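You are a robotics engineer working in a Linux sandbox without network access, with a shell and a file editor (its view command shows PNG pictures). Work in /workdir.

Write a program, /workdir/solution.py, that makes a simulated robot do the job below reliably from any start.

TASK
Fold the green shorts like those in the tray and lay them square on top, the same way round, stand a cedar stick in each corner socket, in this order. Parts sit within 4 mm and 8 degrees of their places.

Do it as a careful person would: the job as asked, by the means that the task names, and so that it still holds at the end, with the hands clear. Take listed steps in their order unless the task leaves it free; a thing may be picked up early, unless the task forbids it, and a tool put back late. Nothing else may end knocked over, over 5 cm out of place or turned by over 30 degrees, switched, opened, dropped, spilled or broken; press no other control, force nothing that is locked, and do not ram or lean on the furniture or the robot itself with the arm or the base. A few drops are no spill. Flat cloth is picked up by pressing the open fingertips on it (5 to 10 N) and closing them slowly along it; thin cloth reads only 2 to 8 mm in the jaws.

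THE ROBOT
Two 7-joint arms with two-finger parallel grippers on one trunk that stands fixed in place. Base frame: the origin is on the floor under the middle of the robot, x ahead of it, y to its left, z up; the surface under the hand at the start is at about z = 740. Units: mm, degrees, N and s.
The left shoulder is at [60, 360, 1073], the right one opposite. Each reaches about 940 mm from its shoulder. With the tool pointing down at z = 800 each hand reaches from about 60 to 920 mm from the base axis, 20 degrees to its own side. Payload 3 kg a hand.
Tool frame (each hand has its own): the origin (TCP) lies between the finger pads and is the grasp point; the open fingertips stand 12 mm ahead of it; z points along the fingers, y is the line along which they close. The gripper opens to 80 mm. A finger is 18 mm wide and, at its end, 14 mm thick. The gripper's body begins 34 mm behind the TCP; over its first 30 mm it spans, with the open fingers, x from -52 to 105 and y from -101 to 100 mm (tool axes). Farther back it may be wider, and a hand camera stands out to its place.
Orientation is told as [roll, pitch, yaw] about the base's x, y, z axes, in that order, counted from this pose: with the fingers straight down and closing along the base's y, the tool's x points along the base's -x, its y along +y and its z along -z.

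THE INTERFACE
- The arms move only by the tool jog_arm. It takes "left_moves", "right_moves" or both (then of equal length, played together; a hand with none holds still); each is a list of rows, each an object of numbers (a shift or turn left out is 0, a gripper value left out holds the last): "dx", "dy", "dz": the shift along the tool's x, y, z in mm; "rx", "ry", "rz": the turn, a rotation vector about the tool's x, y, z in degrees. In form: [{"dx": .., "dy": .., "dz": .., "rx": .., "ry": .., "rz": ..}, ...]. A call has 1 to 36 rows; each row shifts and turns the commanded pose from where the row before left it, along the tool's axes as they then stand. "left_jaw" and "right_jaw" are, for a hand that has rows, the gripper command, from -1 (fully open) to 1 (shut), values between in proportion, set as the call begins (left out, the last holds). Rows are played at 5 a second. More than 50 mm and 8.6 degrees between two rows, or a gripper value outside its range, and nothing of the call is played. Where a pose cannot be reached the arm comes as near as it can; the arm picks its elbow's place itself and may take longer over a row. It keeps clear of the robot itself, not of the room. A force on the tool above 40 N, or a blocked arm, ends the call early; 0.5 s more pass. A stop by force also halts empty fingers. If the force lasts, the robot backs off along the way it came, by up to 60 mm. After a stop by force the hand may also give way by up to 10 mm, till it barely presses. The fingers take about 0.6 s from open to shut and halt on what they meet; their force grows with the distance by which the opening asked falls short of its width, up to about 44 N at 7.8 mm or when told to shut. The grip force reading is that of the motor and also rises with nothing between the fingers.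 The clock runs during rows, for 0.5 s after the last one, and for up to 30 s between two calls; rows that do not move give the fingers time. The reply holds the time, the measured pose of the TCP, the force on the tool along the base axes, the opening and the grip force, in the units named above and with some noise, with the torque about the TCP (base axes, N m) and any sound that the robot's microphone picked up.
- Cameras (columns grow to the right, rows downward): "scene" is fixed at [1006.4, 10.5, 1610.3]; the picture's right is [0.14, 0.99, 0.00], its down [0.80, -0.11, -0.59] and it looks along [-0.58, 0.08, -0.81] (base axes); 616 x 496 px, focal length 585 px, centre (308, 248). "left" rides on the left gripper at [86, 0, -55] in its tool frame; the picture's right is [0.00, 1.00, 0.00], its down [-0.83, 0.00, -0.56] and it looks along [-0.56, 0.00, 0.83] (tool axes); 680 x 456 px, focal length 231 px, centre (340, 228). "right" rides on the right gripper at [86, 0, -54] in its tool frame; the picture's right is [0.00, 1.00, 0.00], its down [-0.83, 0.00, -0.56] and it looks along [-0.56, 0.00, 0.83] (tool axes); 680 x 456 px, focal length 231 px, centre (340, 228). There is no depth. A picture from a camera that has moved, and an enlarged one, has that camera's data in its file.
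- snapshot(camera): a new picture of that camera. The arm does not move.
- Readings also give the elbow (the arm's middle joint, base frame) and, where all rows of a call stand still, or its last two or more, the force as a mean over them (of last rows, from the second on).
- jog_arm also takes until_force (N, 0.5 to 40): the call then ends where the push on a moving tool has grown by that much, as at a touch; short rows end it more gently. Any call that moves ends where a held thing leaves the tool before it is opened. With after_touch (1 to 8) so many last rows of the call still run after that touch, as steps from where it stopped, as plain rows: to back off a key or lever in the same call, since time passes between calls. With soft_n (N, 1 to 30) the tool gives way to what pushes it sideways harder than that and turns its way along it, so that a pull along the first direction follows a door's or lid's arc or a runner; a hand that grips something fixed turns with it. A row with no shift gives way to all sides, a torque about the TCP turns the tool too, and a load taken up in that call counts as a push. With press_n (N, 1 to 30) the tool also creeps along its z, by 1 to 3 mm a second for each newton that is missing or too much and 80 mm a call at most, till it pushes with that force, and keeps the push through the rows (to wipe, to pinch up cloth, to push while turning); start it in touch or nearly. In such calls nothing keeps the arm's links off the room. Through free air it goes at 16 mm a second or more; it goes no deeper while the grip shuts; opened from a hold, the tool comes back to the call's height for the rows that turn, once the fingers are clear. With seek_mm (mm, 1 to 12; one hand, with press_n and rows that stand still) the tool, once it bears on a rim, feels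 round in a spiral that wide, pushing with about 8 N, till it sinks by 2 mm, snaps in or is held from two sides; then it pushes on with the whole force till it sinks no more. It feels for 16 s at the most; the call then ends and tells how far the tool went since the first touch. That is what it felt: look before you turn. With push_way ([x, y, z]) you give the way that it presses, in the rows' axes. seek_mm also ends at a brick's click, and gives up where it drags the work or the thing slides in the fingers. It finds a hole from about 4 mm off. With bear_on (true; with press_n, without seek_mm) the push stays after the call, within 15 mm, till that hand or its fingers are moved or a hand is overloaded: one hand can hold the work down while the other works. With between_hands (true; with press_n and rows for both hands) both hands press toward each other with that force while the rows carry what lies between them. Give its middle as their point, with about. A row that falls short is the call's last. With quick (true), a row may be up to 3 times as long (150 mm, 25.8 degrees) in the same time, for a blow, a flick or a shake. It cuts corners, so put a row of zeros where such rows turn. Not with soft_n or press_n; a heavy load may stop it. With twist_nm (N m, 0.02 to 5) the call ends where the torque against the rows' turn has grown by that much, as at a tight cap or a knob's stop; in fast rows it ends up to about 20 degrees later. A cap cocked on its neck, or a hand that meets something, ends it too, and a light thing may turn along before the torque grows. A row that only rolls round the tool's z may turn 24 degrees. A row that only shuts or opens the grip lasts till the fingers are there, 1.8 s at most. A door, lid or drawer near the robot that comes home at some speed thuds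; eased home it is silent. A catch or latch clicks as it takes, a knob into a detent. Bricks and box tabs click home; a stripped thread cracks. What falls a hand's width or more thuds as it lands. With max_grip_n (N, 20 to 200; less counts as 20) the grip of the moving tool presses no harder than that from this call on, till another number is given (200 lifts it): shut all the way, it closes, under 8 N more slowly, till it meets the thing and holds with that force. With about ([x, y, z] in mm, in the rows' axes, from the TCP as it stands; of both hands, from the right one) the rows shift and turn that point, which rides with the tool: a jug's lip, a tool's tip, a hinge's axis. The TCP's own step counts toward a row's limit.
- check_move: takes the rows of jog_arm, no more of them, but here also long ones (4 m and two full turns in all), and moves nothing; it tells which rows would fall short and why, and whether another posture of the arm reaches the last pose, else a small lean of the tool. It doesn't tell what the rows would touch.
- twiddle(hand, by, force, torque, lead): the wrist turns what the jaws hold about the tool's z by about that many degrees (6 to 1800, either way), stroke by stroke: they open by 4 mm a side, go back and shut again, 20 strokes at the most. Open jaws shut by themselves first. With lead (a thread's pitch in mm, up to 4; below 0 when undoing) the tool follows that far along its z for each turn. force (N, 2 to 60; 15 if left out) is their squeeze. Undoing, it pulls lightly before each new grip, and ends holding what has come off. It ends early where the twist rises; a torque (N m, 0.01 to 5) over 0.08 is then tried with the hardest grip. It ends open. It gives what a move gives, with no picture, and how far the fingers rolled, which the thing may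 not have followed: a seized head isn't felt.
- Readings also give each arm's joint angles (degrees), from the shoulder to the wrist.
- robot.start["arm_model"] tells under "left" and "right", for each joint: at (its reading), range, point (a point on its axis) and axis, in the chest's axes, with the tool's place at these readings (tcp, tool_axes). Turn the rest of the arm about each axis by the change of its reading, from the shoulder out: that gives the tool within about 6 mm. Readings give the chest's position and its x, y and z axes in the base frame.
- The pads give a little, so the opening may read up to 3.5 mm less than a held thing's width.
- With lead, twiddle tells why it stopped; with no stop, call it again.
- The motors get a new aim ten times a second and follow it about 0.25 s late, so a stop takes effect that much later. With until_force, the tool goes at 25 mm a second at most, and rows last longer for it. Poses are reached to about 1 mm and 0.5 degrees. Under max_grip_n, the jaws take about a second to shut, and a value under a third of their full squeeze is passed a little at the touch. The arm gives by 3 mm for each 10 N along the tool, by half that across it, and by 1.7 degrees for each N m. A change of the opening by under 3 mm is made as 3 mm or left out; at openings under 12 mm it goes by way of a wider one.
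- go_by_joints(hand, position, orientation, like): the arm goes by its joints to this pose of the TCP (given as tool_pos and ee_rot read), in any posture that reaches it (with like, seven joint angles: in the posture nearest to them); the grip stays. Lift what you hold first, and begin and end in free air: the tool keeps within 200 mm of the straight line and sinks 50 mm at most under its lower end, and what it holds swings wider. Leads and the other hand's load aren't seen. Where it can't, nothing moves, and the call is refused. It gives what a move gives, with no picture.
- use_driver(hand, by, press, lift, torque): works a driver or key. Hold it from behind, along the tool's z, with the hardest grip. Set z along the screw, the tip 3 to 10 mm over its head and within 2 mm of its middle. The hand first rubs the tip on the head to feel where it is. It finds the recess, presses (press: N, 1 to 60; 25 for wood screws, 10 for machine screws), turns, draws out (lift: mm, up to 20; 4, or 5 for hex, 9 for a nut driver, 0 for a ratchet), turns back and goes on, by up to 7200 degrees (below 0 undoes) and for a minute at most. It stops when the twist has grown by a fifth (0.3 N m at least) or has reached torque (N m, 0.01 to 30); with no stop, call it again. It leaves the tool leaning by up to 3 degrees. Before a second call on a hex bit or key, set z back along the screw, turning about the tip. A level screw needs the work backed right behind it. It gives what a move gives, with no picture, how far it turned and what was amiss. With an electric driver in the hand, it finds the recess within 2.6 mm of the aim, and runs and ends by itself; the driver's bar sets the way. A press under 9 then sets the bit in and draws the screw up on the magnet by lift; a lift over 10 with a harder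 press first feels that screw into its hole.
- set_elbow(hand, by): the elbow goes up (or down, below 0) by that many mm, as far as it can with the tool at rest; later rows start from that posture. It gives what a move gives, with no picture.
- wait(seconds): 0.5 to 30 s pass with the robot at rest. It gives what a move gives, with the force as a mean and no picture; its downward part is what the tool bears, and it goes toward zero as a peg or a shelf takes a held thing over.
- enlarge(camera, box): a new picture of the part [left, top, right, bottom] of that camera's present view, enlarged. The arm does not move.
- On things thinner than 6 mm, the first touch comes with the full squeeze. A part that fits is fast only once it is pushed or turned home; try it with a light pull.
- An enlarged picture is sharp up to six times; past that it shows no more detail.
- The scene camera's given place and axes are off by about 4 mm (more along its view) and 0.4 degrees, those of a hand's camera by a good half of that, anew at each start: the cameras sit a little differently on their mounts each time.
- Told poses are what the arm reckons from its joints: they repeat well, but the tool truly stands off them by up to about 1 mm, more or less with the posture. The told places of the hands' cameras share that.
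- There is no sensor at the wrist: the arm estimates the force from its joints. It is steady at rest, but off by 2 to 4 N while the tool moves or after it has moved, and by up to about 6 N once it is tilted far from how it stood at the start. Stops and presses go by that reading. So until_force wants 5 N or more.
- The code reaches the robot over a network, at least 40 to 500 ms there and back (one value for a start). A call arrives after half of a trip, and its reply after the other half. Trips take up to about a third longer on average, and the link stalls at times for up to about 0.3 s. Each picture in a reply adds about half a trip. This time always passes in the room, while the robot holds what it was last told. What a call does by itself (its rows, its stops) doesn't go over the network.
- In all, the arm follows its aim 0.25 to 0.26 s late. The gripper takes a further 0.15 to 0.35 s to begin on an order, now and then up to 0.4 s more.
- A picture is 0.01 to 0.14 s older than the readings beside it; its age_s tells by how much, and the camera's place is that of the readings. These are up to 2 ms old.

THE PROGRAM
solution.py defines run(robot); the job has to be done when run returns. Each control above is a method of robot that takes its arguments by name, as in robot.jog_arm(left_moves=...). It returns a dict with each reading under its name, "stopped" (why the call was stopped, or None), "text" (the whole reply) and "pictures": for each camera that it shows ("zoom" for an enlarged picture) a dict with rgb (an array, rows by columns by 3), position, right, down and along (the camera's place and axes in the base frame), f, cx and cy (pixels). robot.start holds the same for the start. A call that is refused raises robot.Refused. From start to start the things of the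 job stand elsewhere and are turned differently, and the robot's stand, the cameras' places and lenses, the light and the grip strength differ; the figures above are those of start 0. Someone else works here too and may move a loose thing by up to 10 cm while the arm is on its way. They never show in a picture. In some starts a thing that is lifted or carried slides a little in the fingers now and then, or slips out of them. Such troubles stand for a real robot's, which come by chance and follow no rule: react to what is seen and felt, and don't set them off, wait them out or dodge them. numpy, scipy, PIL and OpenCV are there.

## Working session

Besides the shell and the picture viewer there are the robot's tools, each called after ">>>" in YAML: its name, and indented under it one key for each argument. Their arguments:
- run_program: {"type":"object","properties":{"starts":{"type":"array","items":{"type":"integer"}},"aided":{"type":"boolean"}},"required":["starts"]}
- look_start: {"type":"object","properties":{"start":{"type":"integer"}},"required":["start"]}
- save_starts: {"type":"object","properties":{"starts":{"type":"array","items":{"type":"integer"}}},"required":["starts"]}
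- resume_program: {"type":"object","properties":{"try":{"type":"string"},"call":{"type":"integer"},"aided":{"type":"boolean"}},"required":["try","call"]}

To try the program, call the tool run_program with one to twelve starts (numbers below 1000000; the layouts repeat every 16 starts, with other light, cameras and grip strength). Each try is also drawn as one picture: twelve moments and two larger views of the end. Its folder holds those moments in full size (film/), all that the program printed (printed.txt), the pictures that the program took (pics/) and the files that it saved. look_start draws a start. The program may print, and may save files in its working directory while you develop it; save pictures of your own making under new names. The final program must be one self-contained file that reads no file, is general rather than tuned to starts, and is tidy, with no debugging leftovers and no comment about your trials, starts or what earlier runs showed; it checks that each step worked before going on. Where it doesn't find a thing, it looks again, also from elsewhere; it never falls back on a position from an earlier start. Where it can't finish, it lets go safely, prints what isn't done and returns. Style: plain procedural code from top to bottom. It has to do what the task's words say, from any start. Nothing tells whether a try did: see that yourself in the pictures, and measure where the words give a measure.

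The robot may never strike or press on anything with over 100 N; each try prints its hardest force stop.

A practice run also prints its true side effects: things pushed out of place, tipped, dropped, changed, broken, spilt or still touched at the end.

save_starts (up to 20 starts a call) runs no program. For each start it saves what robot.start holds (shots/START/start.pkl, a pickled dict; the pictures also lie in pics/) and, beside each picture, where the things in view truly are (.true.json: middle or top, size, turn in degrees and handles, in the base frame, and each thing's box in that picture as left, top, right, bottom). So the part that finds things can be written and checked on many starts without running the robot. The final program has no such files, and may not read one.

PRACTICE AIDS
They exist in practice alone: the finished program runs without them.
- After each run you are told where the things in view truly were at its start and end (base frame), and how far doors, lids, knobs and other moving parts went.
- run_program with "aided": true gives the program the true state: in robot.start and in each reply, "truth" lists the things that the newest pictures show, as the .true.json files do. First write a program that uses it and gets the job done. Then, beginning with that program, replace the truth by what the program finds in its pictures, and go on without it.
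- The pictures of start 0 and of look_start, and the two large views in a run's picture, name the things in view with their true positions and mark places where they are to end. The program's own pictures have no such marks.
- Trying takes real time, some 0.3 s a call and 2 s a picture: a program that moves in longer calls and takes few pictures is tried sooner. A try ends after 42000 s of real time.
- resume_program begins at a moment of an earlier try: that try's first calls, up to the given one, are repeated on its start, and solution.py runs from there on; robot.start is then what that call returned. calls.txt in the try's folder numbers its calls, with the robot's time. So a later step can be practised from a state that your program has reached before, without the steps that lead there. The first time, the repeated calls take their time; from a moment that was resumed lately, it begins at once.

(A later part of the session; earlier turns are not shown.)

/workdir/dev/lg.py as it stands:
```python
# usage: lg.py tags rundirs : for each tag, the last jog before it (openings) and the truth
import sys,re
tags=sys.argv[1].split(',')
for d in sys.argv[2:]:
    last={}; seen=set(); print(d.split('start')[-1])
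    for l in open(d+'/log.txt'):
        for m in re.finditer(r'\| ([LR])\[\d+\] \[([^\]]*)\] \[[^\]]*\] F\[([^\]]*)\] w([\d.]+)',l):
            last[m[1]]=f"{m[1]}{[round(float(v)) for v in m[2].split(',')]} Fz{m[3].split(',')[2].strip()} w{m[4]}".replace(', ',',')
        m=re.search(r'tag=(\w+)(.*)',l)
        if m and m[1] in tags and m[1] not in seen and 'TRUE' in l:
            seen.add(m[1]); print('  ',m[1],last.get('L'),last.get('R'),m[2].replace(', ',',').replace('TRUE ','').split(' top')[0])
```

>>> run_program:
  starts: [9,11,10,15,4,0,2,3,6,12,8,7]
  aided: true

```text
start 9: the program ran to its end; ended at 62 s after 26 calls; force stops 0; side effects: wk shorts is still touched; picture: runs/010_start9/film.png
truly, at the start (base frame, mm): green shorts middle [463.0, 287.0, 765.0], its own corners (two of the hem, then the upper outer ends) [[503.0, 216.0, 741.0], [488.0, 356.0, 741.0], [463.0, 325.0, 773.0], [481.0, 288.0, 750.0]], the middle of its top edge [485.0, 395.0, 751.0], 25% lying open; cedar stick middle [282.0, -164.0, 771.0], turned -129.0 degrees; cedar stick middle [252.0, -71.0, 771.0], turned -87.0 degrees; cedar stick middle [262.0, 116.0, 771.0], turned -14.0 degrees; cedar stick middle [236.0, -267.0, 771.0], turned 46.0 degrees; folded blue shorts middle [536.0, -148.0, 770.0], turned -89.0 degrees; folded beige shorts middle [520.0, -159.0, 754.0], turned -91.0 degrees; storage tray middle [535.0, -150.0, 758.0], turned -90.0 degrees
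truly, at the end (base frame, mm): green shorts middle [608.0, 294.0, 843.0], its own corners (two of the hem, then the upper outer ends) [[635.0, 399.0, 1175.0], [432.0, 144.0, 745.0], [570.0, 198.0, 742.0], [562.0, 238.0, 796.0]], the middle of its top edge [678.0, 181.0, 749.0], 24% lying open; cedar stick middle [282.0, -164.0, 771.0], turned -129.0 degrees; cedar stick middle [252.0, -71.0, 771.0], turned -87.0 degrees; cedar stick middle [236.0, -267.0, 771.0], turned 46.0 degrees; folded blue shorts middle [536.0, -148.0, 770.0], turned -89.0 degrees; folded beige shorts middle [520.0, -159.0, 754.0], turned -91.0 degrees; storage tray middle [535.0, -150.0, 758.0], turned -90.0 degrees
missed H2

start 11: the program ran to its end; ended at 104 s after 40 calls; force stops 0; side effects: none; picture: runs/010_start11/film.png
truly, at the start (base frame, mm): green shorts middle [556.0, 377.0, 765.0], its own corners (two of the hem, then the upper outer ends) [[611.0, 317.0, 741.0], [565.0, 450.0, 741.0], [547.0, 414.0, 773.0], [573.0, 382.0, 750.0]], the middle of its top edge [553.0, 487.0, 751.0], 25% lying open; cedar stick middle [308.0, -240.0, 771.0], turned 68.0 degrees; cedar stick middle [409.0, 78.0, 771.0], turned -10.0 degrees; cedar stick middle [332.0, -163.0, 771.0], turned -84.0 degrees; cedar stick middle [301.0, -25.0, 771.0], turned 142.0 degrees; folded blue shorts middle [586.0, -148.0, 770.0], turned -89.0 degrees; folded beige shorts middle [570.0, -159.0, 754.0], turned -91.0 degrees; storage tray middle [585.0, -150.0, 758.0], turned -90.0 degrees
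truly, at the end (base frame, mm): green shorts middle [358.0, 370.0, 752.0], its own corners (two of the hem, then the upper outer ends) [[245.0, 660.0, 725.0], [636.0, 351.0, 745.0], [290.0, 144.0, 745.0], [266.0, 299.0, 741.0]], the middle of its top edge [235.0, 302.0, 728.0], 54% lying open; cedar stick middle [308.0, -240.0, 771.0], turned 68.0 degrees; cedar stick middle [451.0, 107.0, 754.0], turned -56.0 degrees; cedar stick middle [332.0, -163.0, 771.0], turned -84.0 degrees; cedar stick middle [661.0, -484.0, 771.0], turned -180.0 degrees; folded blue shorts middle [586.0, -148.0, 770.0], turned -89.0 degrees; folded beige shorts middle [570.0, -159.0, 754.0], turned -91.0 degrees; storage tray middle [585.0, -150.0, 758.0], turned -90.0 degrees
waist not flat [[290. 144.]
 [266. 299.]]

start 10: the program ran to its end; ended at 136 s after 67 calls; force stops 1, the hardest at 67 N; side effects: none; picture: runs/010_start10/film.png
truly, at the start (base frame, mm): green shorts middle [623.0, 313.0, 765.0], its own corners (two of the hem, then the upper outer ends) [[670.0, 246.0, 741.0], [641.0, 384.0, 741.0], [619.0, 351.0, 773.0], [641.0, 316.0, 750.0]], the middle of its top edge [634.0, 423.0, 751.0], 25% lying open; cedar stick middle [354.0, -73.0, 771.0], turned 155.0 degrees; cedar stick middle [398.0, -181.0, 771.0], turned 17.0 degrees; cedar stick middle [371.0, -325.0, 771.0], turned 37.0 degrees; cedar stick middle [383.0, -127.0, 771.0], turned -107.0 degrees; folded blue shorts middle [636.0, -198.0, 770.0], turned -89.0 degrees; folded beige shorts middle [620.0, -209.0, 754.0], turned -91.0 degrees; storage tray middle [635.0, -200.0, 758.0], turned -90.0 degrees
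truly, at the end (base frame, mm): green shorts middle [662.0, -193.0, 796.0], its own corners (two of the hem, then the upper outer ends) [[536.0, -30.0, 787.0], [665.0, -48.0, 791.0], [793.0, -251.0, 760.0], [792.0, -207.0, 756.0]], the middle of its top edge [770.0, -61.0, 791.0], 28% lying open; cedar stick middle [661.0, -535.0, 771.0], turned -180.0 degrees; cedar stick middle [398.0, -181.0, 771.0], turned 17.0 degrees; cedar stick middle [371.0, -325.0, 771.0], turned 37.0 degrees; cedar stick middle [383.0, -127.0, 771.0], turned -107.0 degrees; folded blue shorts middle [636.0, -198.0, 770.0], turned -89.0 degrees; folded beige shorts middle [620.0, -209.0, 754.0], turned -91.0 degrees; storage tray middle [635.0, -200.0, 758.0], turned -90.0 degrees

start 15: the program ran to its end; ended at 99 s after 40 calls; force stops 0; side effects: wk shorts on the floor; picture: runs/010_start15/film.png
truly, at the start (base frame, mm): green shorts middle [537.0, 290.0, 765.0], its own corners (two of the hem, then the upper outer ends) [[555.0, 211.0, 741.0], [580.0, 350.0, 741.0], [548.0, 327.0, 773.0], [555.0, 287.0, 750.0]], the middle of its top edge [588.0, 388.0, 751.0], 25% lying open; cedar stick middle [353.0, 115.0, 771.0], turned -119.0 degrees; cedar stick middle [356.0, 29.0, 771.0], turned 131.0 degrees; cedar stick middle [338.0, -95.0, 771.0], turned 128.0 degrees; cedar stick middle [396.0, -305.0, 771.0], turned 8.0 degrees; folded blue shorts middle [636.0, -148.0, 770.0], turned -89.0 degrees; folded beige shorts middle [620.0, -159.0, 754.0], turned -91.0 degrees; storage tray middle [635.0, -150.0, 758.0], turned -90.0 degrees
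truly, at the end (base frame, mm): cedar stick middle [589.0, -485.0, 771.0], turned -90.0 degrees; cedar stick middle [660.0, -485.0, 771.0], turned 90.0 degrees; cedar stick middle [338.0, -95.0, 771.0], turned 128.0 degrees; cedar stick middle [396.0, -305.0, 771.0], turned 8.0 degrees; folded blue shorts middle [636.0, -148.0, 770.0], turned -89.0 degrees; folded beige shorts middle [620.0, -159.0, 754.0], turned -91.0 degrees; storage tray middle [635.0, -150.0, 758.0], turned -90.0 degrees
waist not flat [[259. 150.]
 [166. 381.]]

start 4: the program ran to its end; ended at 181 s after 90 calls; force stops 2, the hardest at 55 N; side effects: none; picture: runs/010_start4/film.png
truly, at the start (base frame, mm): green shorts middle [672.0, 314.0, 765.0], its own corners (two of the hem, then the upper outer ends) [[681.0, 233.0, 741.0], [721.0, 369.0, 741.0], [686.0, 349.0, 773.0], [689.0, 308.0, 750.0]], the middle of its top edge [733.0, 405.0, 751.0], 25% lying open; cedar stick middle [413.0, -273.0, 771.0], turned 174.0 degrees; cedar stick middle [450.0, 24.0, 771.0], turned -94.0 degrees; cedar stick middle [431.0, -187.0, 771.0], turned -157.0 degrees; cedar stick middle [403.0, -97.0, 771.0], turned 63.0 degrees; folded blue shorts middle [686.0, -198.0, 770.0], turned -89.0 degrees; folded beige shorts middle [670.0, -209.0, 754.0], turned -91.0 degrees; storage tray middle [685.0, -200.0, 758.0], turned -90.0 degrees
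truly, at the end (base frame, mm): green shorts middle [497.0, -173.0, 787.0], its own corners (two of the hem, then the upper outer ends) [[426.0, -293.0, 749.0], [403.0, -306.0, 744.0], [531.0, -338.0, 784.0], [447.0, -207.0, 742.0]], the middle of its top edge [507.0, -219.0, 747.0], 23% lying open; cedar stick middle [660.0, -535.0, 771.0], turned -180.0 degrees; cedar stick middle [452.0, -535.0, 771.0], turned -90.0 degrees; cedar stick middle [591.0, -534.0, 771.0], turned -180.0 degrees; cedar stick middle [519.0, -535.0, 771.0], turned 90.0 degrees; folded blue shorts middle [676.0, -170.0, 770.0], turned -90.0 degrees; folded beige shorts middle [660.0, -181.0, 754.0], turned -91.0 degrees; storage tray middle [675.0, -172.0, 758.0], turned -90.0 degrees

start 0: the program ran to its end; ended at 98 s after 49 calls; force stops 0; side effects: wk store was pushed out of place; wk shorts is still touched; picture: runs/010_start0/film.png
truly, at the start (base frame, mm): green shorts middle [628.0, 281.0, 765.0], its own corners (two of the hem, then the upper outer ends) [[675.0, 215.0, 741.0], [645.0, 353.0, 741.0], [623.0, 319.0, 773.0], [645.0, 284.0, 750.0]], the middle of its top edge [637.0, 391.0, 751.0], 25% lying open; cedar stick middle [456.0, -48.0, 771.0], turned -107.0 degrees; cedar stick middle [465.0, -102.0, 771.0], turned -147.0 degrees; cedar stick middle [451.0, 175.0, 771.0], turned 14.0 degrees; cedar stick middle [491.0, -277.0, 771.0], turned 28.0 degrees; folded blue shorts middle [736.0, -148.0, 770.0], turned -89.0 degrees; folded beige shorts middle [720.0, -159.0, 754.0], turned -91.0 degrees; storage tray middle [735.0, -150.0, 758.0], turned -90.0 degrees
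truly, at the end (base frame, mm): green shorts middle [705.0, 323.0, 840.0], its own corners (two of the hem, then the upper outer ends) [[786.0, 384.0, 1057.0], [557.0, 234.0, 746.0], [635.0, 273.0, 742.0], [669.0, 202.0, 776.0]], the middle of its top edge [801.0, 244.0, 762.0], 18% lying open; cedar stick middle [451.0, 175.0, 771.0], turned 14.0 degrees; folded blue shorts middle [676.0, -167.0, 770.0], turned -89.0 degrees; folded beige shorts middle [660.0, -178.0, 754.0], turned -91.0 degrees; storage tray middle [675.0, -169.0, 758.0], turned -90.0 degrees
missed H2

start 2: the program ran to its end; ended at 178 s after 90 calls; force stops 0; side effects: wk shorts on the floor; wk store was pushed out of place; picture: runs/010_start2/film.png
truly, at the start (base frame, mm): green shorts middle [731.0, 193.0, 765.0], its own corners (two of the hem, then the upper outer ends) [[780.0, 128.0, 741.0], [746.0, 266.0, 741.0], [726.0, 231.0, 773.0], [749.0, 197.0, 750.0]], the middle of its top edge [738.0, 303.0, 751.0], 25% lying open; cedar stick middle [549.0, 1.0, 771.0], turned 148.0 degrees; cedar stick middle [494.0, 10.0, 771.0], turned -130.0 degrees; cedar stick middle [478.0, -338.0, 771.0], turned -103.0 degrees; cedar stick middle [458.0, -260.0, 771.0], turned 73.0 degrees; folded blue shorts middle [736.0, -248.0, 770.0], turned -89.0 degrees; folded beige shorts middle [720.0, -259.0, 754.0], turned -91.0 degrees; storage tray middle [735.0, -250.0, 758.0], turned -90.0 degrees
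truly, at the end (base frame, mm): green shorts middle [378.0, 275.0, 18.0], its own corners (two of the hem, then the upper outer ends) [[355.0, 544.0, 1.0], [442.0, 41.0, 1.0], [313.0, 73.0, 4.0], [229.0, 400.0, 4.0]], the middle of its top edge [252.0, 235.0, 8.0], 38% lying open; cedar stick middle [535.0, -585.0, 771.0], turned 180.0 degrees; cedar stick middle [466.0, -585.0, 771.0], turned -90.0 degrees; cedar stick middle [676.0, -584.0, 771.0], turned -90.0 degrees; cedar stick middle [607.0, -585.0, 771.0], turned 90.0 degrees; folded blue shorts middle [676.0, -168.0, 770.0], turned -89.0 degrees; folded beige shorts middle [660.0, -179.0, 754.0], turned -91.0 degrees; storage tray middle [675.0, -170.0, 758.0], turned -90.0 degrees

start 3: the program ran to its end; ended at 193 s after 90 calls; force stops 1, the hardest at 53 N; side effects: wk store was pushed out of place; picture: runs/010_start3/film.png
truly, at the start (base frame, mm): green shorts middle [689.0, 146.0, 765.0], its own corners (two of the hem, then the upper outer ends) [[697.0, 65.0, 741.0], [740.0, 199.0, 741.0], [705.0, 181.0, 773.0], [706.0, 140.0, 750.0]], the middle of its top edge [753.0, 236.0, 751.0], 25% lying open; cedar stick middle [588.0, 4.0, 771.0], turned 108.0 degrees; cedar stick middle [444.0, -179.0, 771.0], turned -70.0 degrees; cedar stick middle [477.0, -462.0, 771.0], turned 144.0 degrees; cedar stick middle [498.0, -401.0, 771.0], turned -67.0 degrees; folded blue shorts middle [736.0, -298.0, 770.0], turned -89.0 degrees; folded beige shorts middle [720.0, -309.0, 754.0], turned -91.0 degrees; storage tray middle [735.0, -300.0, 758.0], turned -90.0 degrees
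truly, at the end (base frame, mm): green shorts middle [597.0, -148.0, 786.0], its own corners (two of the hem, then the upper outer ends) [[453.0, -267.0, 741.0], [443.0, -290.0, 743.0], [794.0, -225.0, 779.0], [755.0, -189.0, 779.0]], the middle of its top edge [810.0, -33.0, 788.0], 37% lying open; cedar stick middle [584.0, 18.0, 771.0], turned 93.0 degrees; cedar stick middle [537.0, -636.0, 771.0], turned -90.0 degrees; cedar stick middle [675.0, -635.0, 771.0], turned -180.0 degrees; cedar stick middle [604.0, -635.0, 771.0], turned -90.0 degrees; folded blue shorts middle [675.0, -171.0, 770.0], turned -90.0 degrees; folded beige shorts middle [659.0, -182.0, 754.0], turned -91.0 degrees; storage tray middle [675.0, -172.0, 758.0], turned -90.0 degrees

start 6: the program ran to its end; ended at 180 s after 91 calls; force stops 0; side effects: wk shorts on the floor; wk store was pushed out of place; picture: runs/010_start6/film.png
truly, at the start (base frame, mm): green shorts middle [744.0, 178.0, 765.0], its own corners (two of the hem, then the upper outer ends) [[739.0, 97.0, 741.0], [803.0, 223.0, 741.0], [765.0, 211.0, 773.0], [760.0, 170.0, 750.0]], the middle of its top edge [821.0, 257.0, 751.0], 25% lying open; cedar stick middle [514.0, -158.0, 771.0], turned -68.0 degrees; cedar stick middle [526.0, -476.0, 771.0], turned -129.0 degrees; cedar stick middle [543.0, -237.0, 771.0], turned 85.0 degrees; cedar stick middle [542.0, -392.0, 771.0], turned 163.0 degrees; folded blue shorts middle [786.0, -298.0, 770.0], turned -89.0 degrees; folded beige shorts middle [770.0, -309.0, 754.0], turned -91.0 degrees; storage tray middle [785.0, -300.0, 758.0], turned -90.0 degrees
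truly, at the end (base frame, mm): cedar stick middle [515.0, -635.0, 771.0], turned -90.0 degrees; cedar stick middle [725.0, -635.0, 771.0], turned -90.0 degrees; cedar stick middle [584.0, -635.0, 771.0], turned 90.0 degrees; cedar stick middle [655.0, -635.0, 771.0], turned -180.0 degrees; folded blue shorts middle [676.0, -169.0, 770.0], turned -89.0 degrees; folded beige shorts middle [660.0, -181.0, 754.0], turned -91.0 degrees; storage tray middle [675.0, -171.0, 758.0], turned -90.0 degrees

start 12: the program ran to its end; ended at 101 s after 49 calls; force stops 0; side effects: wk store was pushed out of place; picture: runs/010_start12/film.png
truly, at the start (base frame, mm): green shorts middle [681.0, 309.0, 765.0], its own corners (two of the hem, then the upper outer ends) [[699.0, 230.0, 741.0], [724.0, 369.0, 741.0], [692.0, 346.0, 773.0], [699.0, 306.0, 750.0]], the middle of its top edge [732.0, 407.0, 751.0], 25% lying open; cedar stick middle [536.0, -179.0, 771.0], turned -34.0 degrees; cedar stick middle [495.0, -247.0, 771.0], turned 117.0 degrees; cedar stick middle [534.0, -57.0, 771.0], turned 56.0 degrees; cedar stick middle [490.0, 107.0, 771.0], turned 56.0 degrees; folded blue shorts middle [786.0, -98.0, 770.0], turned -89.0 degrees; folded beige shorts middle [770.0, -109.0, 754.0], turned -91.0 degrees; storage tray middle [785.0, -100.0, 758.0], turned -90.0 degrees
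truly, at the end (base frame, mm): green shorts middle [685.0, 502.0, 760.0], its own corners (two of the hem, then the upper outer ends) [[688.0, 255.0, 750.0], [631.0, 299.0, 762.0], [710.0, 490.0, 744.0], [714.0, 531.0, 763.0]], the middle of its top edge [752.0, 584.0, 742.0], 35% lying open; folded blue shorts middle [675.0, -168.0, 770.0], turned -89.0 degrees; folded beige shorts middle [659.0, -179.0, 754.0], turned -91.0 degrees
missed H2

start 8: the program ran to its end; ended at 193 s after 92 calls; force stops 0; side effects: wk shorts on the floor; wk store was pushed out of place; picture: runs/010_start8/film.png
truly, at the start (base frame, mm): green shorts middle [745.0, 306.0, 765.0], its own corners (two of the hem, then the upper outer ends) [[739.0, 225.0, 741.0], [804.0, 350.0, 741.0], [766.0, 338.0, 773.0], [760.0, 297.0, 750.0]], the middle of its top edge [823.0, 384.0, 751.0], 25% lying open; cedar stick middle [513.0, -78.0, 771.0], turned 128.0 degrees; cedar stick middle [545.0, -208.0, 771.0], turned 169.0 degrees; cedar stick middle [580.0, 100.0, 771.0], turned -113.0 degrees; cedar stick middle [539.0, -133.0, 771.0], turned 112.0 degrees; folded blue shorts middle [786.0, -198.0, 770.0], turned -89.0 degrees; folded beige shorts middle [770.0, -209.0, 754.0], turned -91.0 degrees; storage tray middle [785.0, -200.0, 758.0], turned -90.0 degrees
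truly, at the end (base frame, mm): cedar stick middle [584.0, -536.0, 771.0], turned 89.0 degrees; cedar stick middle [726.0, -534.0, 771.0], turned 180.0 degrees; cedar stick middle [513.0, -535.0, 771.0], turned -90.0 degrees; cedar stick middle [658.0, -536.0, 771.0], turned 90.0 degrees; folded blue shorts middle [675.0, -168.0, 770.0], turned -89.0 degrees; folded beige shorts middle [659.0, -179.0, 754.0], turned -91.0 degrees; storage tray middle [674.0, -170.0, 758.0], turned -90.0 degrees

start 7: the program ran to its end; ended at 123 s after 58 calls; force stops 0; side effects: wk store was pushed out of place; picture: runs/010_start7/film.png
truly, at the start (base frame, mm): green shorts middle [683.0, 333.0, 765.0], its own corners (two of the hem, then the upper outer ends) [[736.0, 272.0, 741.0], [694.0, 406.0, 741.0], [676.0, 371.0, 773.0], [701.0, 338.0, 750.0]], the middle of its top edge [684.0, 444.0, 751.0], 25% lying open; cedar stick middle [413.0, 158.0, 771.0], turned 158.0 degrees; cedar stick middle [412.0, -39.0, 771.0], turned -1.0 degrees; cedar stick middle [402.0, -188.0, 771.0], turned -20.0 degrees; cedar stick middle [409.0, -292.0, 771.0], turned 178.0 degrees; folded blue shorts middle [686.0, -98.0, 770.0], turned -89.0 degrees; folded beige shorts middle [670.0, -109.0, 754.0], turned -91.0 degrees; storage tray middle [685.0, -100.0, 758.0], turned -90.0 degrees
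truly, at the end (base frame, mm): green shorts middle [666.0, 458.0, 759.0], its own corners (two of the hem, then the upper outer ends) [[626.0, 717.0, 741.0], [630.0, 170.0, 744.0], [692.0, 246.0, 742.0], [745.0, 532.0, 741.0]], the middle of its top edge [648.0, 400.0, 741.0], 33% lying open; cedar stick middle [451.0, -434.0, 771.0], turned -180.0 degrees; cedar stick middle [519.0, -435.0, 771.0], turned 0.0 degrees; cedar stick middle [590.0, -435.0, 771.0], turned 0.0 degrees; cedar stick middle [659.0, -435.0, 771.0], turned 180.0 degrees
waist not flat [[692. 246.]
 [745. 532.]]
```

```bash
cd /workdir && python3 dev/lg.py lay1,h1,lay2,h2,stretched,flat,seams,crosshang,crossed,spine,tent,placed,end runs/010_start{9,11,10,15,4,0,2,3,6,12,8,7} | cut -c1-190; python3 dev/sheet.py tmp/s.png 6 300 lay1:1,lay2:1,flat:1 runs/010_start{9,11,10,15,4,0,2,3,6,12,8,7}
```

```text
9
   lay1 L[554,408,1078] Fz-2.2 w60.3 R[450,-211,1022] Fz0.9 w80.0  H[[543,278,745],[481,318,753]] W[[534,507,741],[559,483,741]] N[573,586,741]
   h1 L[544,304,755] Fz6.5 w2.3 R[450,-211,1022] Fz0.9 w80.0  H[[548,278,749],[489,314,751]] W[[534,507,741],[559,483,741]] N[573,586,741]
   lay2 L[657,394,1184] Fz0.1 w2.3 R[498,208,1000] Fz1.4 w80.0  H[[635,399,1174],[432,148,754]] W[[570,198,742],[563,238,796]] N[678,181,749]
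   h2 L[657,394,1184] Fz0.1 w2.3 R[452,170,758] Fz2.1 w0.0  H[[635,399,1175],[432,144,745]] W[[570,198,742],[562,238,796]] N[678,181,749]
11
   lay1 L[552,408,1078] Fz2.0 w60.5 R[448,-210,1019] Fz2.0 w80.0  H[[584,316,742],[492,363,745]] W[[416,510,744],[579,439,752]] N[578,601,744]
   h1 L[578,343,759] Fz7.4 w7.5 R[448,-210,1019] Fz2.0 w80.0  H[[592,314,744],[493,362,743]] W[[416,510,744],[575,436,752]] N[578,600,744]
   lay2 L[656,396,1186] Fz0.6 w4.0 R[498,207,1000] Fz1.0 w80.0  H[[620,391,1175],[551,242,742]] W[[609,149,748],[536,414,793]] N[532,261,794]
   h2 L[656,396,1186] Fz0.6 w4.0 R[568,268,764] Fz7.6 w6.5  H[[619,391,1175],[552,241,741]] W[[612,149,748],[525,411,794]] N[554,255,753]
   stretched L[727,616,1226] Fz-1.0 w3.0 R[721,67,1222] Fz-0.6 w4.5  H[[706,632,1204],[805,312,815]] W[[701,67,1055],[720,197,1110]] N[723,49,1209]
   flat L[553,348,1136] Fz0.0 w79.8 R[429,-114,996] Fz1.4 w80.0  H[[245,660,725],[636,351,745]] W[[290,144,745],[266,299,741]] N[235,302,728]
10
   lay1 L[553,351,1077] Fz0.9 w60.4 R[449,-259,1018] Fz0.7 w80.0  H[[566,249,742],[475,283,751]] W[[437,460,741],[564,411,742]] N[552,550,741]
   h1 L[563,275,755] Fz10.3 w4.4 R[449,-259,1018] Fz0.7 w80.0  H[[573,246,741],[477,283,751]] W[[437,460,741],[564,410,742]] N[552,550,741]
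   lay2 L[655,346,1186] Fz-3.4 w2.8 R[515,178,996] Fz0.9 w80.0  H[[636,362,1147],[469,230,759]] W[[638,136,746],[570,315,797]] N[577,154,767]
   h2 L[655,346,1186] Fz-3.4 w2.8 R[494,245,754] Fz12.2 w8.0  H[[636,361,1147],[477,239,766]] W[[638,136,746],[565,321,798]] N[574,160,767]
   stretched L[725,576,1225] Fz-1.0 w2.8 R[728,4,1216] Fz-0.4 w3.2  H[[730,599,1186],[725,-17,1221]] W[[747,158,773],[781,488,830]] N[713,343,799]
   flat L[548,281,1137] Fz0.2 w79.6 R[430,-150,1000] Fz0.1 w80.0  H[[304,503,613],[294,15,630]] W[[665,130,745],[628,494,762]] N[648,327,746]
   seams L[347,548,755] Fz1.3 w2.0 R[399,52,756] Fz1.4 w11.4  H[[292,509,619],[283,1,654]] W[[660,126,744],[627,495,762]] N[647,324,745]
   crosshang L[368,548,923] Fz0.6 w0.4 R[413,49,924] Fz0.2 w4.6  H[[304,428,535],[432,-24,748]] W[[619,83,744],[553,447,763]] N[588,280,745]
   crossed L[596,281,1138] Fz0.2 w43.8 R[431,-150,1000] Fz-0.9 w43.6  H[[313,71,588],[592,-22,759]] W[[680,68,741],[510,357,764]] N[638,244,745]
   spine L[624,235,757] Fz12.3 w8.0 R[438,126,758] Fz13.2 w0.0  H[[307,80,586],[593,-22,759]] W[[686,76,741],[523,354,761]] N[636,247,750]
   tent L[671,-324,1117] Fz3.0 w4.2 R[447,-328,1119] Fz-0.2 w0.0  H[[536,-29,787],[666,-47,790]] W[[758,-387,950],[748,-370,981]] N[686,-329,1115]
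   placed L[753,-64,813] Fz0.8 w4.0 R[528,-63,811] Fz1.0 w0.0  H[[536,-30,787],[664,-48,791]] W[[794,-247,762],[792,-207,758]] N[768,-66,809]
   end L[451,249,1050] Fz2.1 w43.8 R[692,-183,1078] Fz-0.4 w44.0  H[[536,-30,787],[665,-48,791]] W[[793,-251,760],[792,-207,756]] N[770,-61,791]
15
   lay1 L[554,407,1078] Fz-0.8 w60.2 R[450,-210,1020] Fz-0.8 w80.0  H[[549,285,750],[489,317,772]] W[[578,521,744],[585,549,766]] N[584,602,742]
   h1 L[549,312,756] Fz9.9 w2.9 R[450,-210,1020] Fz-0.8 w80.0  H[[552,274,749],[508,311,762]] W[[578,521,744],[585,548,765]] N[584,602,742]
   lay2 L[656,395,1186] Fz-0.7 w2.6 R[500,207,1000] Fz-0.9 w80.0  H[[628,413,1173],[449,240,742]] W[[573,170,747],[528,268,797]] N[672,178,758]
   h2 L[656,395,1186] Fz-0.7 w2.6 R[472,258,757] Fz11.9 w4.8  H[[628,413,1173],[446,251,741]] W[[573,170,747],[518,266,795]] N[667,179,759]
   stretched L[726,625,1224] Fz-0.9 w2.6 R[725,54,1215] Fz-2.1 w4.2  H[[727,655,1204],[691,20,1140]] W[[775,141,842],[760,435,854]] N[707,289,860]
   flat L[549,337,1137] Fz-1.2 w80.0 R[430,-100,999] Fz-1.4 w80.0  H[[474,568,5],[392,123,1]] W[[259,150,47],[166,381,1]] N[144,240,5]
4
   lay1 L[595,385,1077] Fz-0.4 w60.1 R[450,-230,1020] Fz-0.7 w79.9  H[[568,264,750],[512,288,763]] W[[621,485,745],[593,548,750]] N[683,569,742]
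   h1 L[570,292,756] Fz6.6 w2.2 R[449,-230,1020] Fz0.2 w35.8  H[[567,260,753],[534,287,762]] W[[621,485,745],[593,548,749]] N[683,569,742]
   lay2 L[694,375,1185] Fz-3.4 w2.2 R[538,186,1000] Fz1.4 w35.8  H[[676,396,1173],[424,161,751]] W[[616,158,746],[649,212,768]] N[736,189,742]
   h2 L[694,375,1185] Fz-3.4 w2.2 R[446,180,759] Fz6.4 w1.8  H[[676,396,1173],[419,169,742]] W[[616,158,746],[649,212,768]] N[736,189,742]
   stretched L[745,605,1224] Fz-0.1 w2.3 R[746,33,1220] Fz-1.7 w1.8  H[[753,625,1205],[725,45,1181]] W[[820,190,766],[826,480,799]] N[732,361,778]
   flat L[568,315,1138] Fz-2.0 w79.6 R[430,-120,1000] Fz-0.7 w79.7  H[[352,549,579],[340,34,624]] W[[698,160,754],[660,514,763]] N[681,355,743]
   seams L[380,572,754] Fz13.9 w3.4 R[431,78,756] Fz2.2 w30.4  H[[348,574,595],[329,24,648]] W[[688,158,747],[646,522,765]] N[673,355,742]
   crosshang L[730,572,1050] Fz-3.2 w3.4 R[730,66,1050] Fz-0.6 w4.3  H[[710,597,866],[710,31,869]] W[[775,124,786],[788,491,780]] N[763,321,771]
   crossed L[597,316,1138] Fz-0.9 w43.6 R[429,-120,1000] Fz-0.7 w44.5  H[[571,619,742],[562,26,743]] W[[674,121,742],[683,491,762]] N[683,319,742]
   spine L[666,317,757] Fz5.5 w0.0 R[450,326,761] Fz7.3 w8.5  H[[558,610,741],[552,25,744]] W[[672,120,744],[678,490,763]] N[685,318,742]
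   tent L[673,-296,1123] Fz1.4 w0.0 R[445,-295,1126] Fz-1.3 w6.8  H[[446,-344,799],[433,-352,787]] W[[530,-441,865],[448,-266,845]] N[501,-294,872]
   placed L[792,-31,812] Fz0.8 w0.0 R[568,-34,810] Fz1.7 w6.8  H[[426,-292,749],[405,-306,745]] W[[532,-334,790],[447,-207,744]] N[507,-219,747]
   end L[628,98,986] Fz1.1 w43.9 R[550,-15,1011] Fz-0.5 w43.9  H[[426,-293,749],[403,-306,744]] W[[531,-338,784],[447,-207,742]] N[507,-219,747]
0
   lay1 L[642,384,1078] Fz-0.3 w60.0 R[450,-229,1021] Fz0.7 w80.1  H[[678,297,742],[581,314,752]] W[[515,487,742],[664,427,744]] N[676,586,747]
   h1 L[588,341,757] Fz6.1 w1.7 R[450,-230,1020] Fz1.8 w35.9  H[[677,296,743],[581,310,743]] W[[515,487,742],[661,428,743]] N[676,585,747]
   lay2 L[746,374,1184] Fz-1.0 w1.7 R[575,173,1007] Fz2.4 w35.9  H[[785,384,1056],[557,234,746]] W[[635,273,742],[669,202,776]] N[801,244,762]
   h2 L[746,374,1184] Fz-1.0 w1.7 R[599,197,972] Fz1.5 w0.0  H[[786,384,1057],[557,234,746]] W[[635,273,742],[669,202,776]] N[801,244,762]
2
   lay1 L[643,384,1077] Fz2.7 w60.5 R[450,-230,1018] Fz-0.7 w80.0  H[[641,263,746],[569,318,749]] W[[512,481,743],[652,442,741]] N[674,586,741]
   h1 L[639,293,755] Fz12.0 w2.6 R[450,-230,1020] Fz0.4 w35.8  H[[645,261,754],[571,316,746]] W[[512,481,743],[652,442,741]] N[674,586,741]
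   lay2 L[747,375,1186] Fz0.2 w2.6 R[574,172,1008] Fz-0.3 w35.8  H[[721,394,1174],[512,168,742]] W[[637,156,742],[608,251,797]] N[713,135,768]
   h2 L[747,375,1186] Fz0.2 w2.6 R[536,189,757] Fz12.9 w7.0  H[[721,394,1174],[504,182,741]] W[[635,157,742],[604,249,796]] N[709,137,768]
   stretched L[795,604,1224] Fz0.5 w2.6 R[795,35,1216] Fz-0.9 w3.5  H[[808,621,1207],[765,15,1176]] W[[820,120,810],[822,429,805]] N[762,281,821]
   flat L[619,314,1136] Fz-1.1 w80.0 R[430,-120,1000] Fz0.0 w80.0  H[[355,544,1],[442,41,1]] W[[313,73,4],[229,400,4]] N[252,235,8]
   seams L[243,365,976] Fz3.2 w0.0 R[201,-94,896] Fz0.5 w0.0  H[[355,544,1],[442,41,1]] W[[313,73,4],[229,400,4]] N[252,235,8]
   crosshang L[243,365,976] Fz2.8 w0.0 R[196,-93,897] Fz-0.7 w0.0  H[[355,544,1],[442,41,1]] W[[313,73,4],[229,400,4]] N[252,235,8]
   crossed L[639,315,1138] Fz-0.1 w44.2 R[430,-119,1000] Fz-1.3 w44.2  H[[355,544,1],[442,41,1]] W[[313,73,4],[229,400,4]] N[252,235,8]
   spine L[308,244,891] Fz1.1 w0.0 R[80,142,862] Fz0.0 w0.0  H[[355,544,1],[442,41,1]] W[[313,73,4],[229,400,4]] N[252,235,8]
   tent L[308,244,891] Fz0.6 w0.0 R[73,145,872] Fz-3.2 w0.0  H[[355,544,1],[442,41,1]] W[[313,73,4],[229,400,4]] N[252,235,8]
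   placed L[759,-65,844] Fz1.0 w0.0 R[550,-48,829] Fz0.2 w0.0  H[[355,544,1],[442,41,1]] W[[313,73,4],[229,400,4]] N[252,235,8]
   end L[642,58,985] Fz2.7 w43.8 R[548,-46,1011] Fz-3.0 w43.8  H[[355,544,1],[442,41,1]] W[[313,73,4],[229,400,4]] N[252,235,8]
3
   lay1 L[642,385,1077] Fz-0.9 w60.3 R[451,-231,1020] Fz0.9 w80.0  H[[632,263,751],[569,299,769]] W[[676,494,746],[644,548,762]] N[724,592,741]
   h1 L[634,292,755] Fz12.2 w4.1 R[451,-230,1020] Fz0.6 w36.0  H[[628,262,753],[585,298,764]] W[[676,494,745],[644,548,761]] N[724,592,741]
   lay2 L[746,375,1186] Fz-0.8 w2.0 R[574,173,1007] Fz0.7 w36.0  H[[738,407,1165],[469,134,752]] W[[649,143,745],[639,193,805]] N[757,164,745]
   h2 L[746,375,1186] Fz-0.8 w2.0 R[493,153,755] Fz11.5 w2.0  H[[737,406,1165],[465,142,747]] W[[649,143,746],[635,194,806]] N[757,164,745]
   stretched L[795,605,1225] Fz-2.3 w2.0 R[797,35,1214] Fz-1.7 w2.0  H[[804,627,1190],[771,34,1181]] W[[862,164,771],[861,484,797]] N[793,345,774]
   flat L[618,315,1137] Fz-0.9 w79.8 R[431,-120,1000] Fz-1.0 w80.0  H[[387,571,589],[393,34,605]] W[[737,132,755],[724,491,761]] N[735,328,743]
   seams L[451,568,755] Fz28.6 w2.6 R[466,69,755] Fz8.6 w5.5  H[[377,593,611],[386,24,624]] W[[727,131,748],[712,493,762]] N[725,329,743]
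   crosshang L[771,574,1043] Fz-1.0 w2.6 R[771,66,1041] Fz-2.4 w2.9  H[[711,570,854],[775,17,848]] W[[801,125,765],[812,489,772]] N[783,322,758]
   crossed L[639,317,1137] Fz-0.9 w43.8 R[430,-119,1001] Fz-0.7 w44.1  H[[608,573,748],[623,22,766]] W[[726,124,742],[723,494,760]] N[728,322,743]
   spine L[713,321,757] Fz12.3 w7.5 R[500,323,758] Fz13.2 w4.1  H[[607,571,742],[618,27,766]] W[[731,137,742],[729,481,760]] N[729,322,752]
   tent L[670,-298,1116] Fz-2.4 w4.6 R[447,-296,1124] Fz-2.4 w3.5  H[[434,-322,770],[436,-343,780]] W[[674,-357,930],[686,-293,950]] N[686,-304,1113]
   placed L[793,-34,811] Fz-1.3 w4.6 R[571,-34,811] Fz1.3 w2.9  H[[453,-267,741],[443,-290,743]] W[[795,-225,780],[755,-189,779]] N[810,-37,803]
   end L[625,101,989] Fz1.8 w44.4 R[546,-8,1015] Fz3.6 w44.4  H[[453,-267,741],[443,-290,743]] W[[794,-225,779],[755,-189,779]] N[810,-33,788]
6
   lay1 L[693,383,1077] Fz-1.5 w60.5 R[452,-230,1019] Fz1.5 w79.9  H[[658,260,753],[611,294,760]] W[[738,504,743],[697,552,750]] N[802,602,741]
   h1 L[661,287,756] Fz6.7 w2.0 R[450,-230,1020] Fz0.5 w36.0  H[[661,258,753],[623,285,750]] W[[738,504,743],[697,552,750]] N[802,602,741]
   lay2 L[796,375,1185] Fz-1.3 w2.0 R[607,159,1014] Fz-0.8 w36.0  H[[769,388,1150],[574,196,742]] W[[704,147,746],[669,268,796]] N[779,135,766]
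   h2 L[796,375,1185] Fz-1.3 w2.0 R[598,214,757] Fz6.1 w3.1  H[[769,391,1152],[570,216,741]] W[[704,147,746],[660,265,797]] N[772,139,766]
   stretched L[845,605,1224] Fz-0.7 w2.0 R[844,37,1221] Fz-2.7 w3.1  H[[864,602,1178],[822,22,1153]] W[[878,119,819],[891,415,823]] N[810,282,829]
   flat L[668,314,1138] Fz-1.1 w79.9 R[429,-120,1000] Fz1.4 w79.9  H[[379,484,1],[328,91,2]] W[[294,44,3],[237,383,1]] N[229,219,3]
   seams L[250,375,972] Fz1.6 w0.0 R[188,-93,915] Fz0.3 w0.0  H[[379,484,1],[328,91,2]] W[[294,44,3],[237,383,1]] N[229,219,3]
   crosshang L[249,375,971] Fz0.2 w0.0 R[181,-93,914] Fz1.0 w0.0  H[[379,484,1],[328,91,2]] W[[294,44,3],[237,383,1]] N[229,219,3]
   crossed L[688,318,1138] Fz-1.0 w44.2 R[430,-120,1000] Fz1.5 w43.9  H[[379,484,1],[328,91,2]] W[[294,44,3],[237,383,1]] N[229,219,3]
   spine L[302,234,901] Fz0.0 w0.0 R[77,130,868] Fz-0.2 w0.0  H[[379,484,1],[328,91,2]] W[[294,44,3],[237,383,1]] N[229,219,3]
   tent L[262,224,908] Fz1.1 w0.0 R[72,133,875] Fz0.5 w0.0  H[[379,484,1],[328,91,2]] W[[294,44,3],[237,383,1]] N[229,219,3]
   placed L[609,-185,1015] Fz1.2 w0.0 R[397,-209,1006] Fz-2.6 w0.0  H[[379,484,1],[328,91,2]] W[[294,44,3],[237,383,1]] N[229,219,3]
12
   lay1 L[694,385,1078] Fz-1.9 w60.0 R[451,-229,1020] Fz0.9 w80.1  H[[686,266,750],[626,299,764]] W[[710,490,744],[714,532,763]] N[752,584,742]
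   h1 L[686,293,754] Fz12.0 w5.1 R[450,-230,1021] Fz1.7 w36.0  H[[684,260,752],[631,298,762]] W[[710,490,744],[714,531,763]] N[752,584,742]
   lay2 L[795,375,1185] Fz-0.7 w0.0 R[609,159,1012] Fz-1.2 w36.0  H[[688,255,750],[631,299,762]] W[[710,490,744],[714,531,763]] N[752,584,742]
   h2 L[795,375,1185] Fz-0.7 w0.0 R[640,253,905] Fz-0.6 w0.0  H[[688,255,750],[631,299,762]] W[[710,490,744],[714,531,763]] N[752,584,742]
8
   lay1 L[692,384,1078] Fz2.4 w59.8 R[450,-230,1020] Fz0.6 w79.9  H[[639,263,750],[630,287,746]] W[[738,520,742],[708,585,750]] N[819,609,749]
   h1 L[644,290,758] Fz6.7 w2.0 R[451,-230,1020] Fz1.1 w36.0  H[[632,260,754],[637,285,741]] W[[738,520,743],[708,585,750]] N[819,609,749]
   lay2 L[794,376,1186] Fz1.8 w2.0 R[608,158,1013] Fz2.7 w36.0  H[[782,400,1169],[586,213,742]] W[[714,156,744],[723,258,774]] N[845,208,751]
   h2 L[794,376,1186] Fz1.8 w2.0 R[612,233,762] Fz7.7 w7.1  H[[781,399,1169],[583,215,741]] W[[712,156,744],[721,257,773]] N[845,208,751]
   stretched L[845,603,1224] Fz-1.2 w2.4 R[845,37,1221] Fz-3.6 w2.7  H[[861,618,1211],[808,12,1094]] W[[902,98,890],[893,379,876]] N[805,262,891]
   flat L[668,315,1138] Fz0.8 w79.9 R[431,-119,999] Fz2.0 w79.9  H[[634,363,1],[506,13,1]] W[[303,116,5],[358,424,9]] N[266,281,9]
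   seams L[238,496,948] Fz0.6 w0.0 R[82,26,889] Fz0.6 w0.0  H[[634,363,1],[506,13,1]] W[[303,116,5],[358,424,9]] N[266,281,9]
   crosshang L[237,495,948] Fz-0.3 w0.0 R[75,29,889] Fz0.5 w0.0  H[[634,363,1],[506,13,1]] W[[303,116,5],[358,424,9]] N[266,281,9]
   crossed L[689,317,1138] Fz2.4 w43.9 R[429,-121,1000] Fz2.2 w43.5  H[[634,363,1],[506,13,1]] W[[303,116,5],[358,424,9]] N[266,281,9]
   spine L[339,291,915] Fz1.8 w0.0 R[140,208,881] Fz0.0 w0.0  H[[634,363,1],[506,13,1]] W[[303,116,5],[358,424,9]] N[266,281,9]
   tent L[338,291,915] Fz1.9 w0.0 R[139,208,880] Fz-0.2 w0.0  H[[634,363,1],[506,13,1]] W[[303,116,5],[358,424,9]] N[266,281,9]
   placed L[617,-182,1011] Fz1.3 w0.0 R[404,-198,1007] Fz1.1 w0.0  H[[634,363,1],[506,13,1]] W[[303,116,5],[358,424,9]] N[266,281,9]
7
   lay1 L[593,385,1077] Fz0.1 w59.8 R[450,-230,1020] Fz-0.3 w79.9  H[[612,276,743],[527,326,748]] W[[440,499,743],[611,438,746]] N[612,586,741]
   h1 L[607,303,755] Fz7.1 w2.7 R[450,-230,1020] Fz1.0 w36.0  H[[624,276,750],[527,325,746]] W[[440,499,743],[611,437,746]] N[612,586,741]
   lay2 L[697,374,1184] Fz-0.4 w2.7 R[538,187,1001] Fz1.2 w36.0  H[[660,356,1158],[495,216,741]] W[[605,171,742],[575,283,796]] N[669,157,768]
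   h2 L[697,374,1184] Fz-0.4 w2.7 R[518,235,757] Fz6.8 w7.1  H[[660,355,1158],[492,222,741]] W[[604,171,742],[572,283,795]] N[667,159,768]
   stretched L[746,605,1224] Fz-1.9 w2.7 R[743,36,1221] Fz0.8 w5.4  H[[757,606,1173],[712,-3,1153]] W[[783,97,841],[780,419,834]] N[731,265,842]
   flat L[648,601,1231] Fz-0.8 w79.6 R[646,32,1259] Fz0.9 w79.9  H[[626,717,741],[630,170,744]] W[[692,246,742],[745,532,741]] N[648,400,741]
```

View /workdir/tmp/s.png

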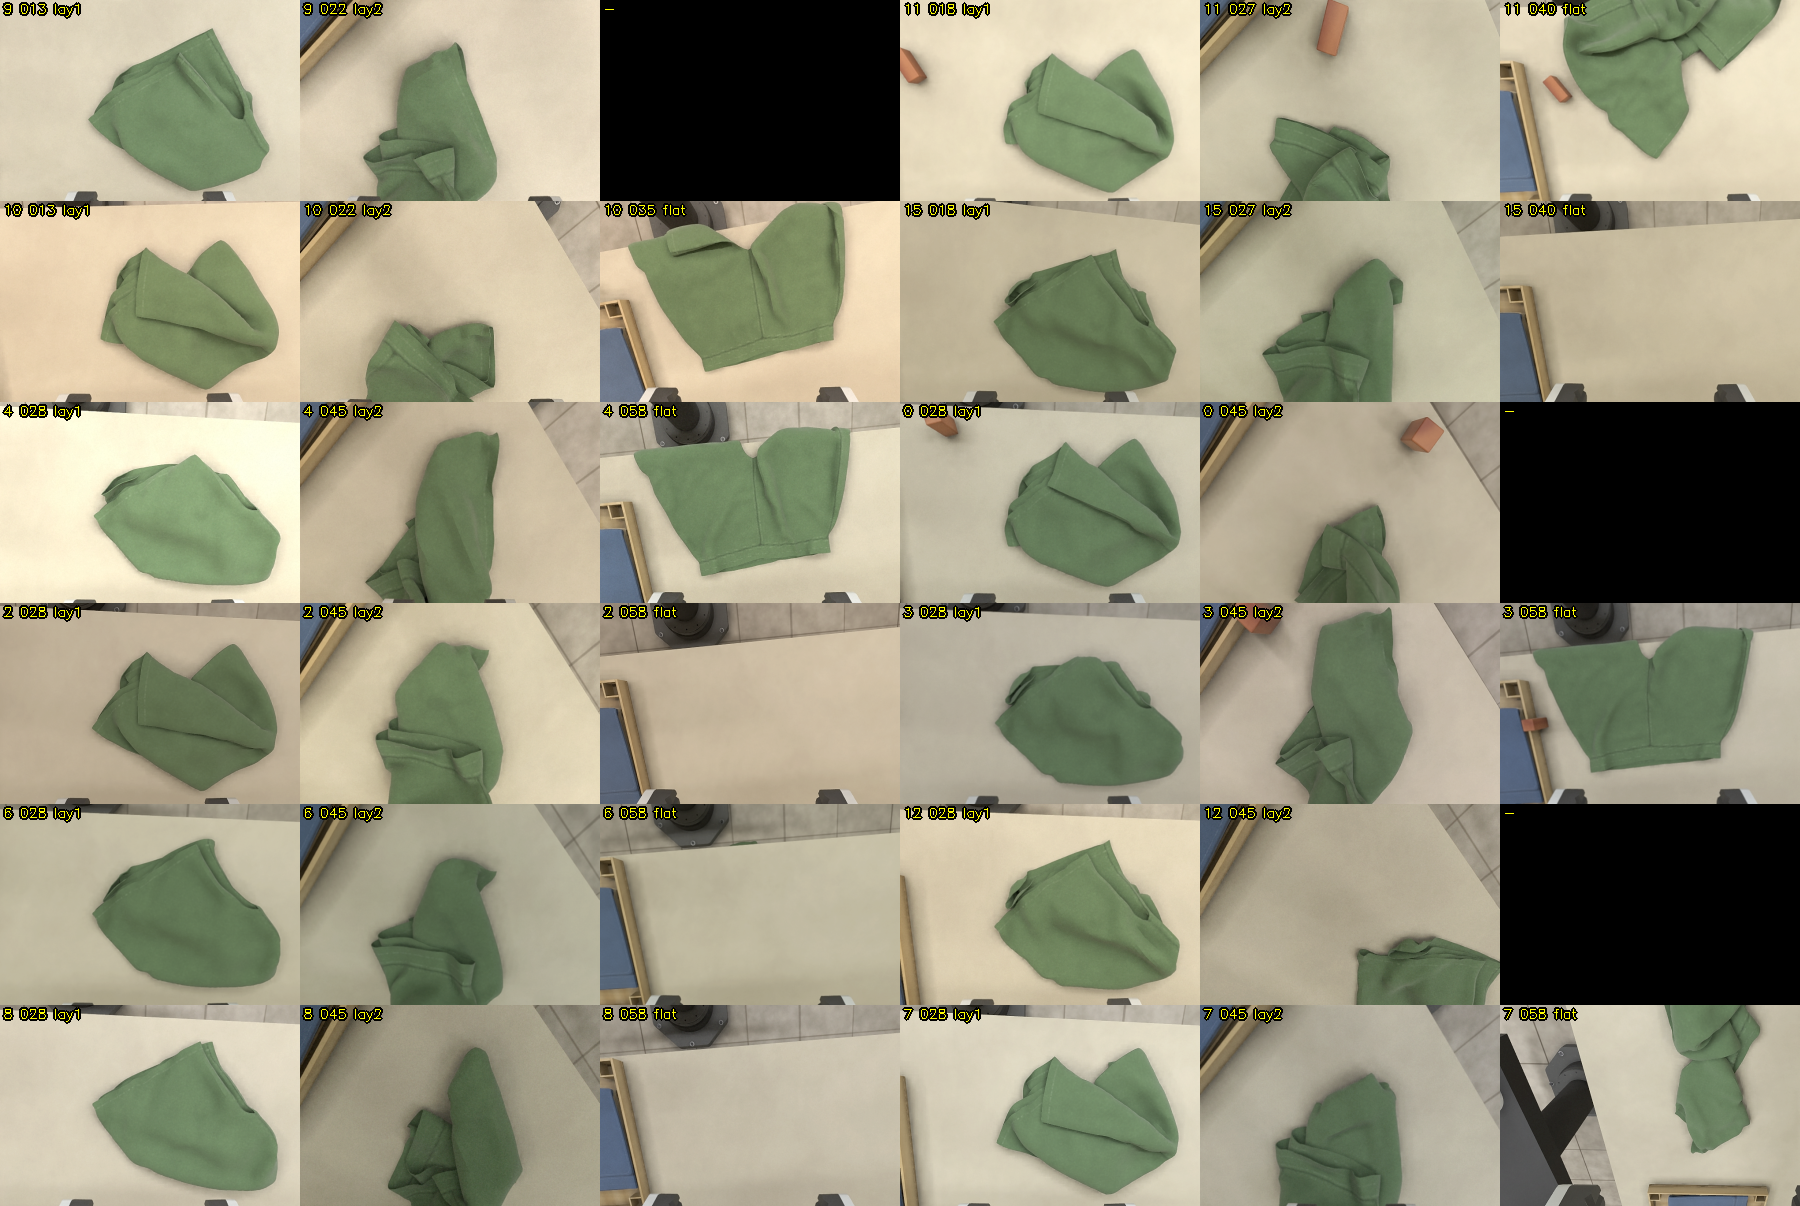

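```bash
cd /workdir && python3 dev/sheet.py tmp/s.png 4 450 stretched:2,crosshang:0,crosshang:2,crossed:1,tent:1,tent:2,placed:2,end:1 runs/010_start{4,3}
```

```text
(no output)
```

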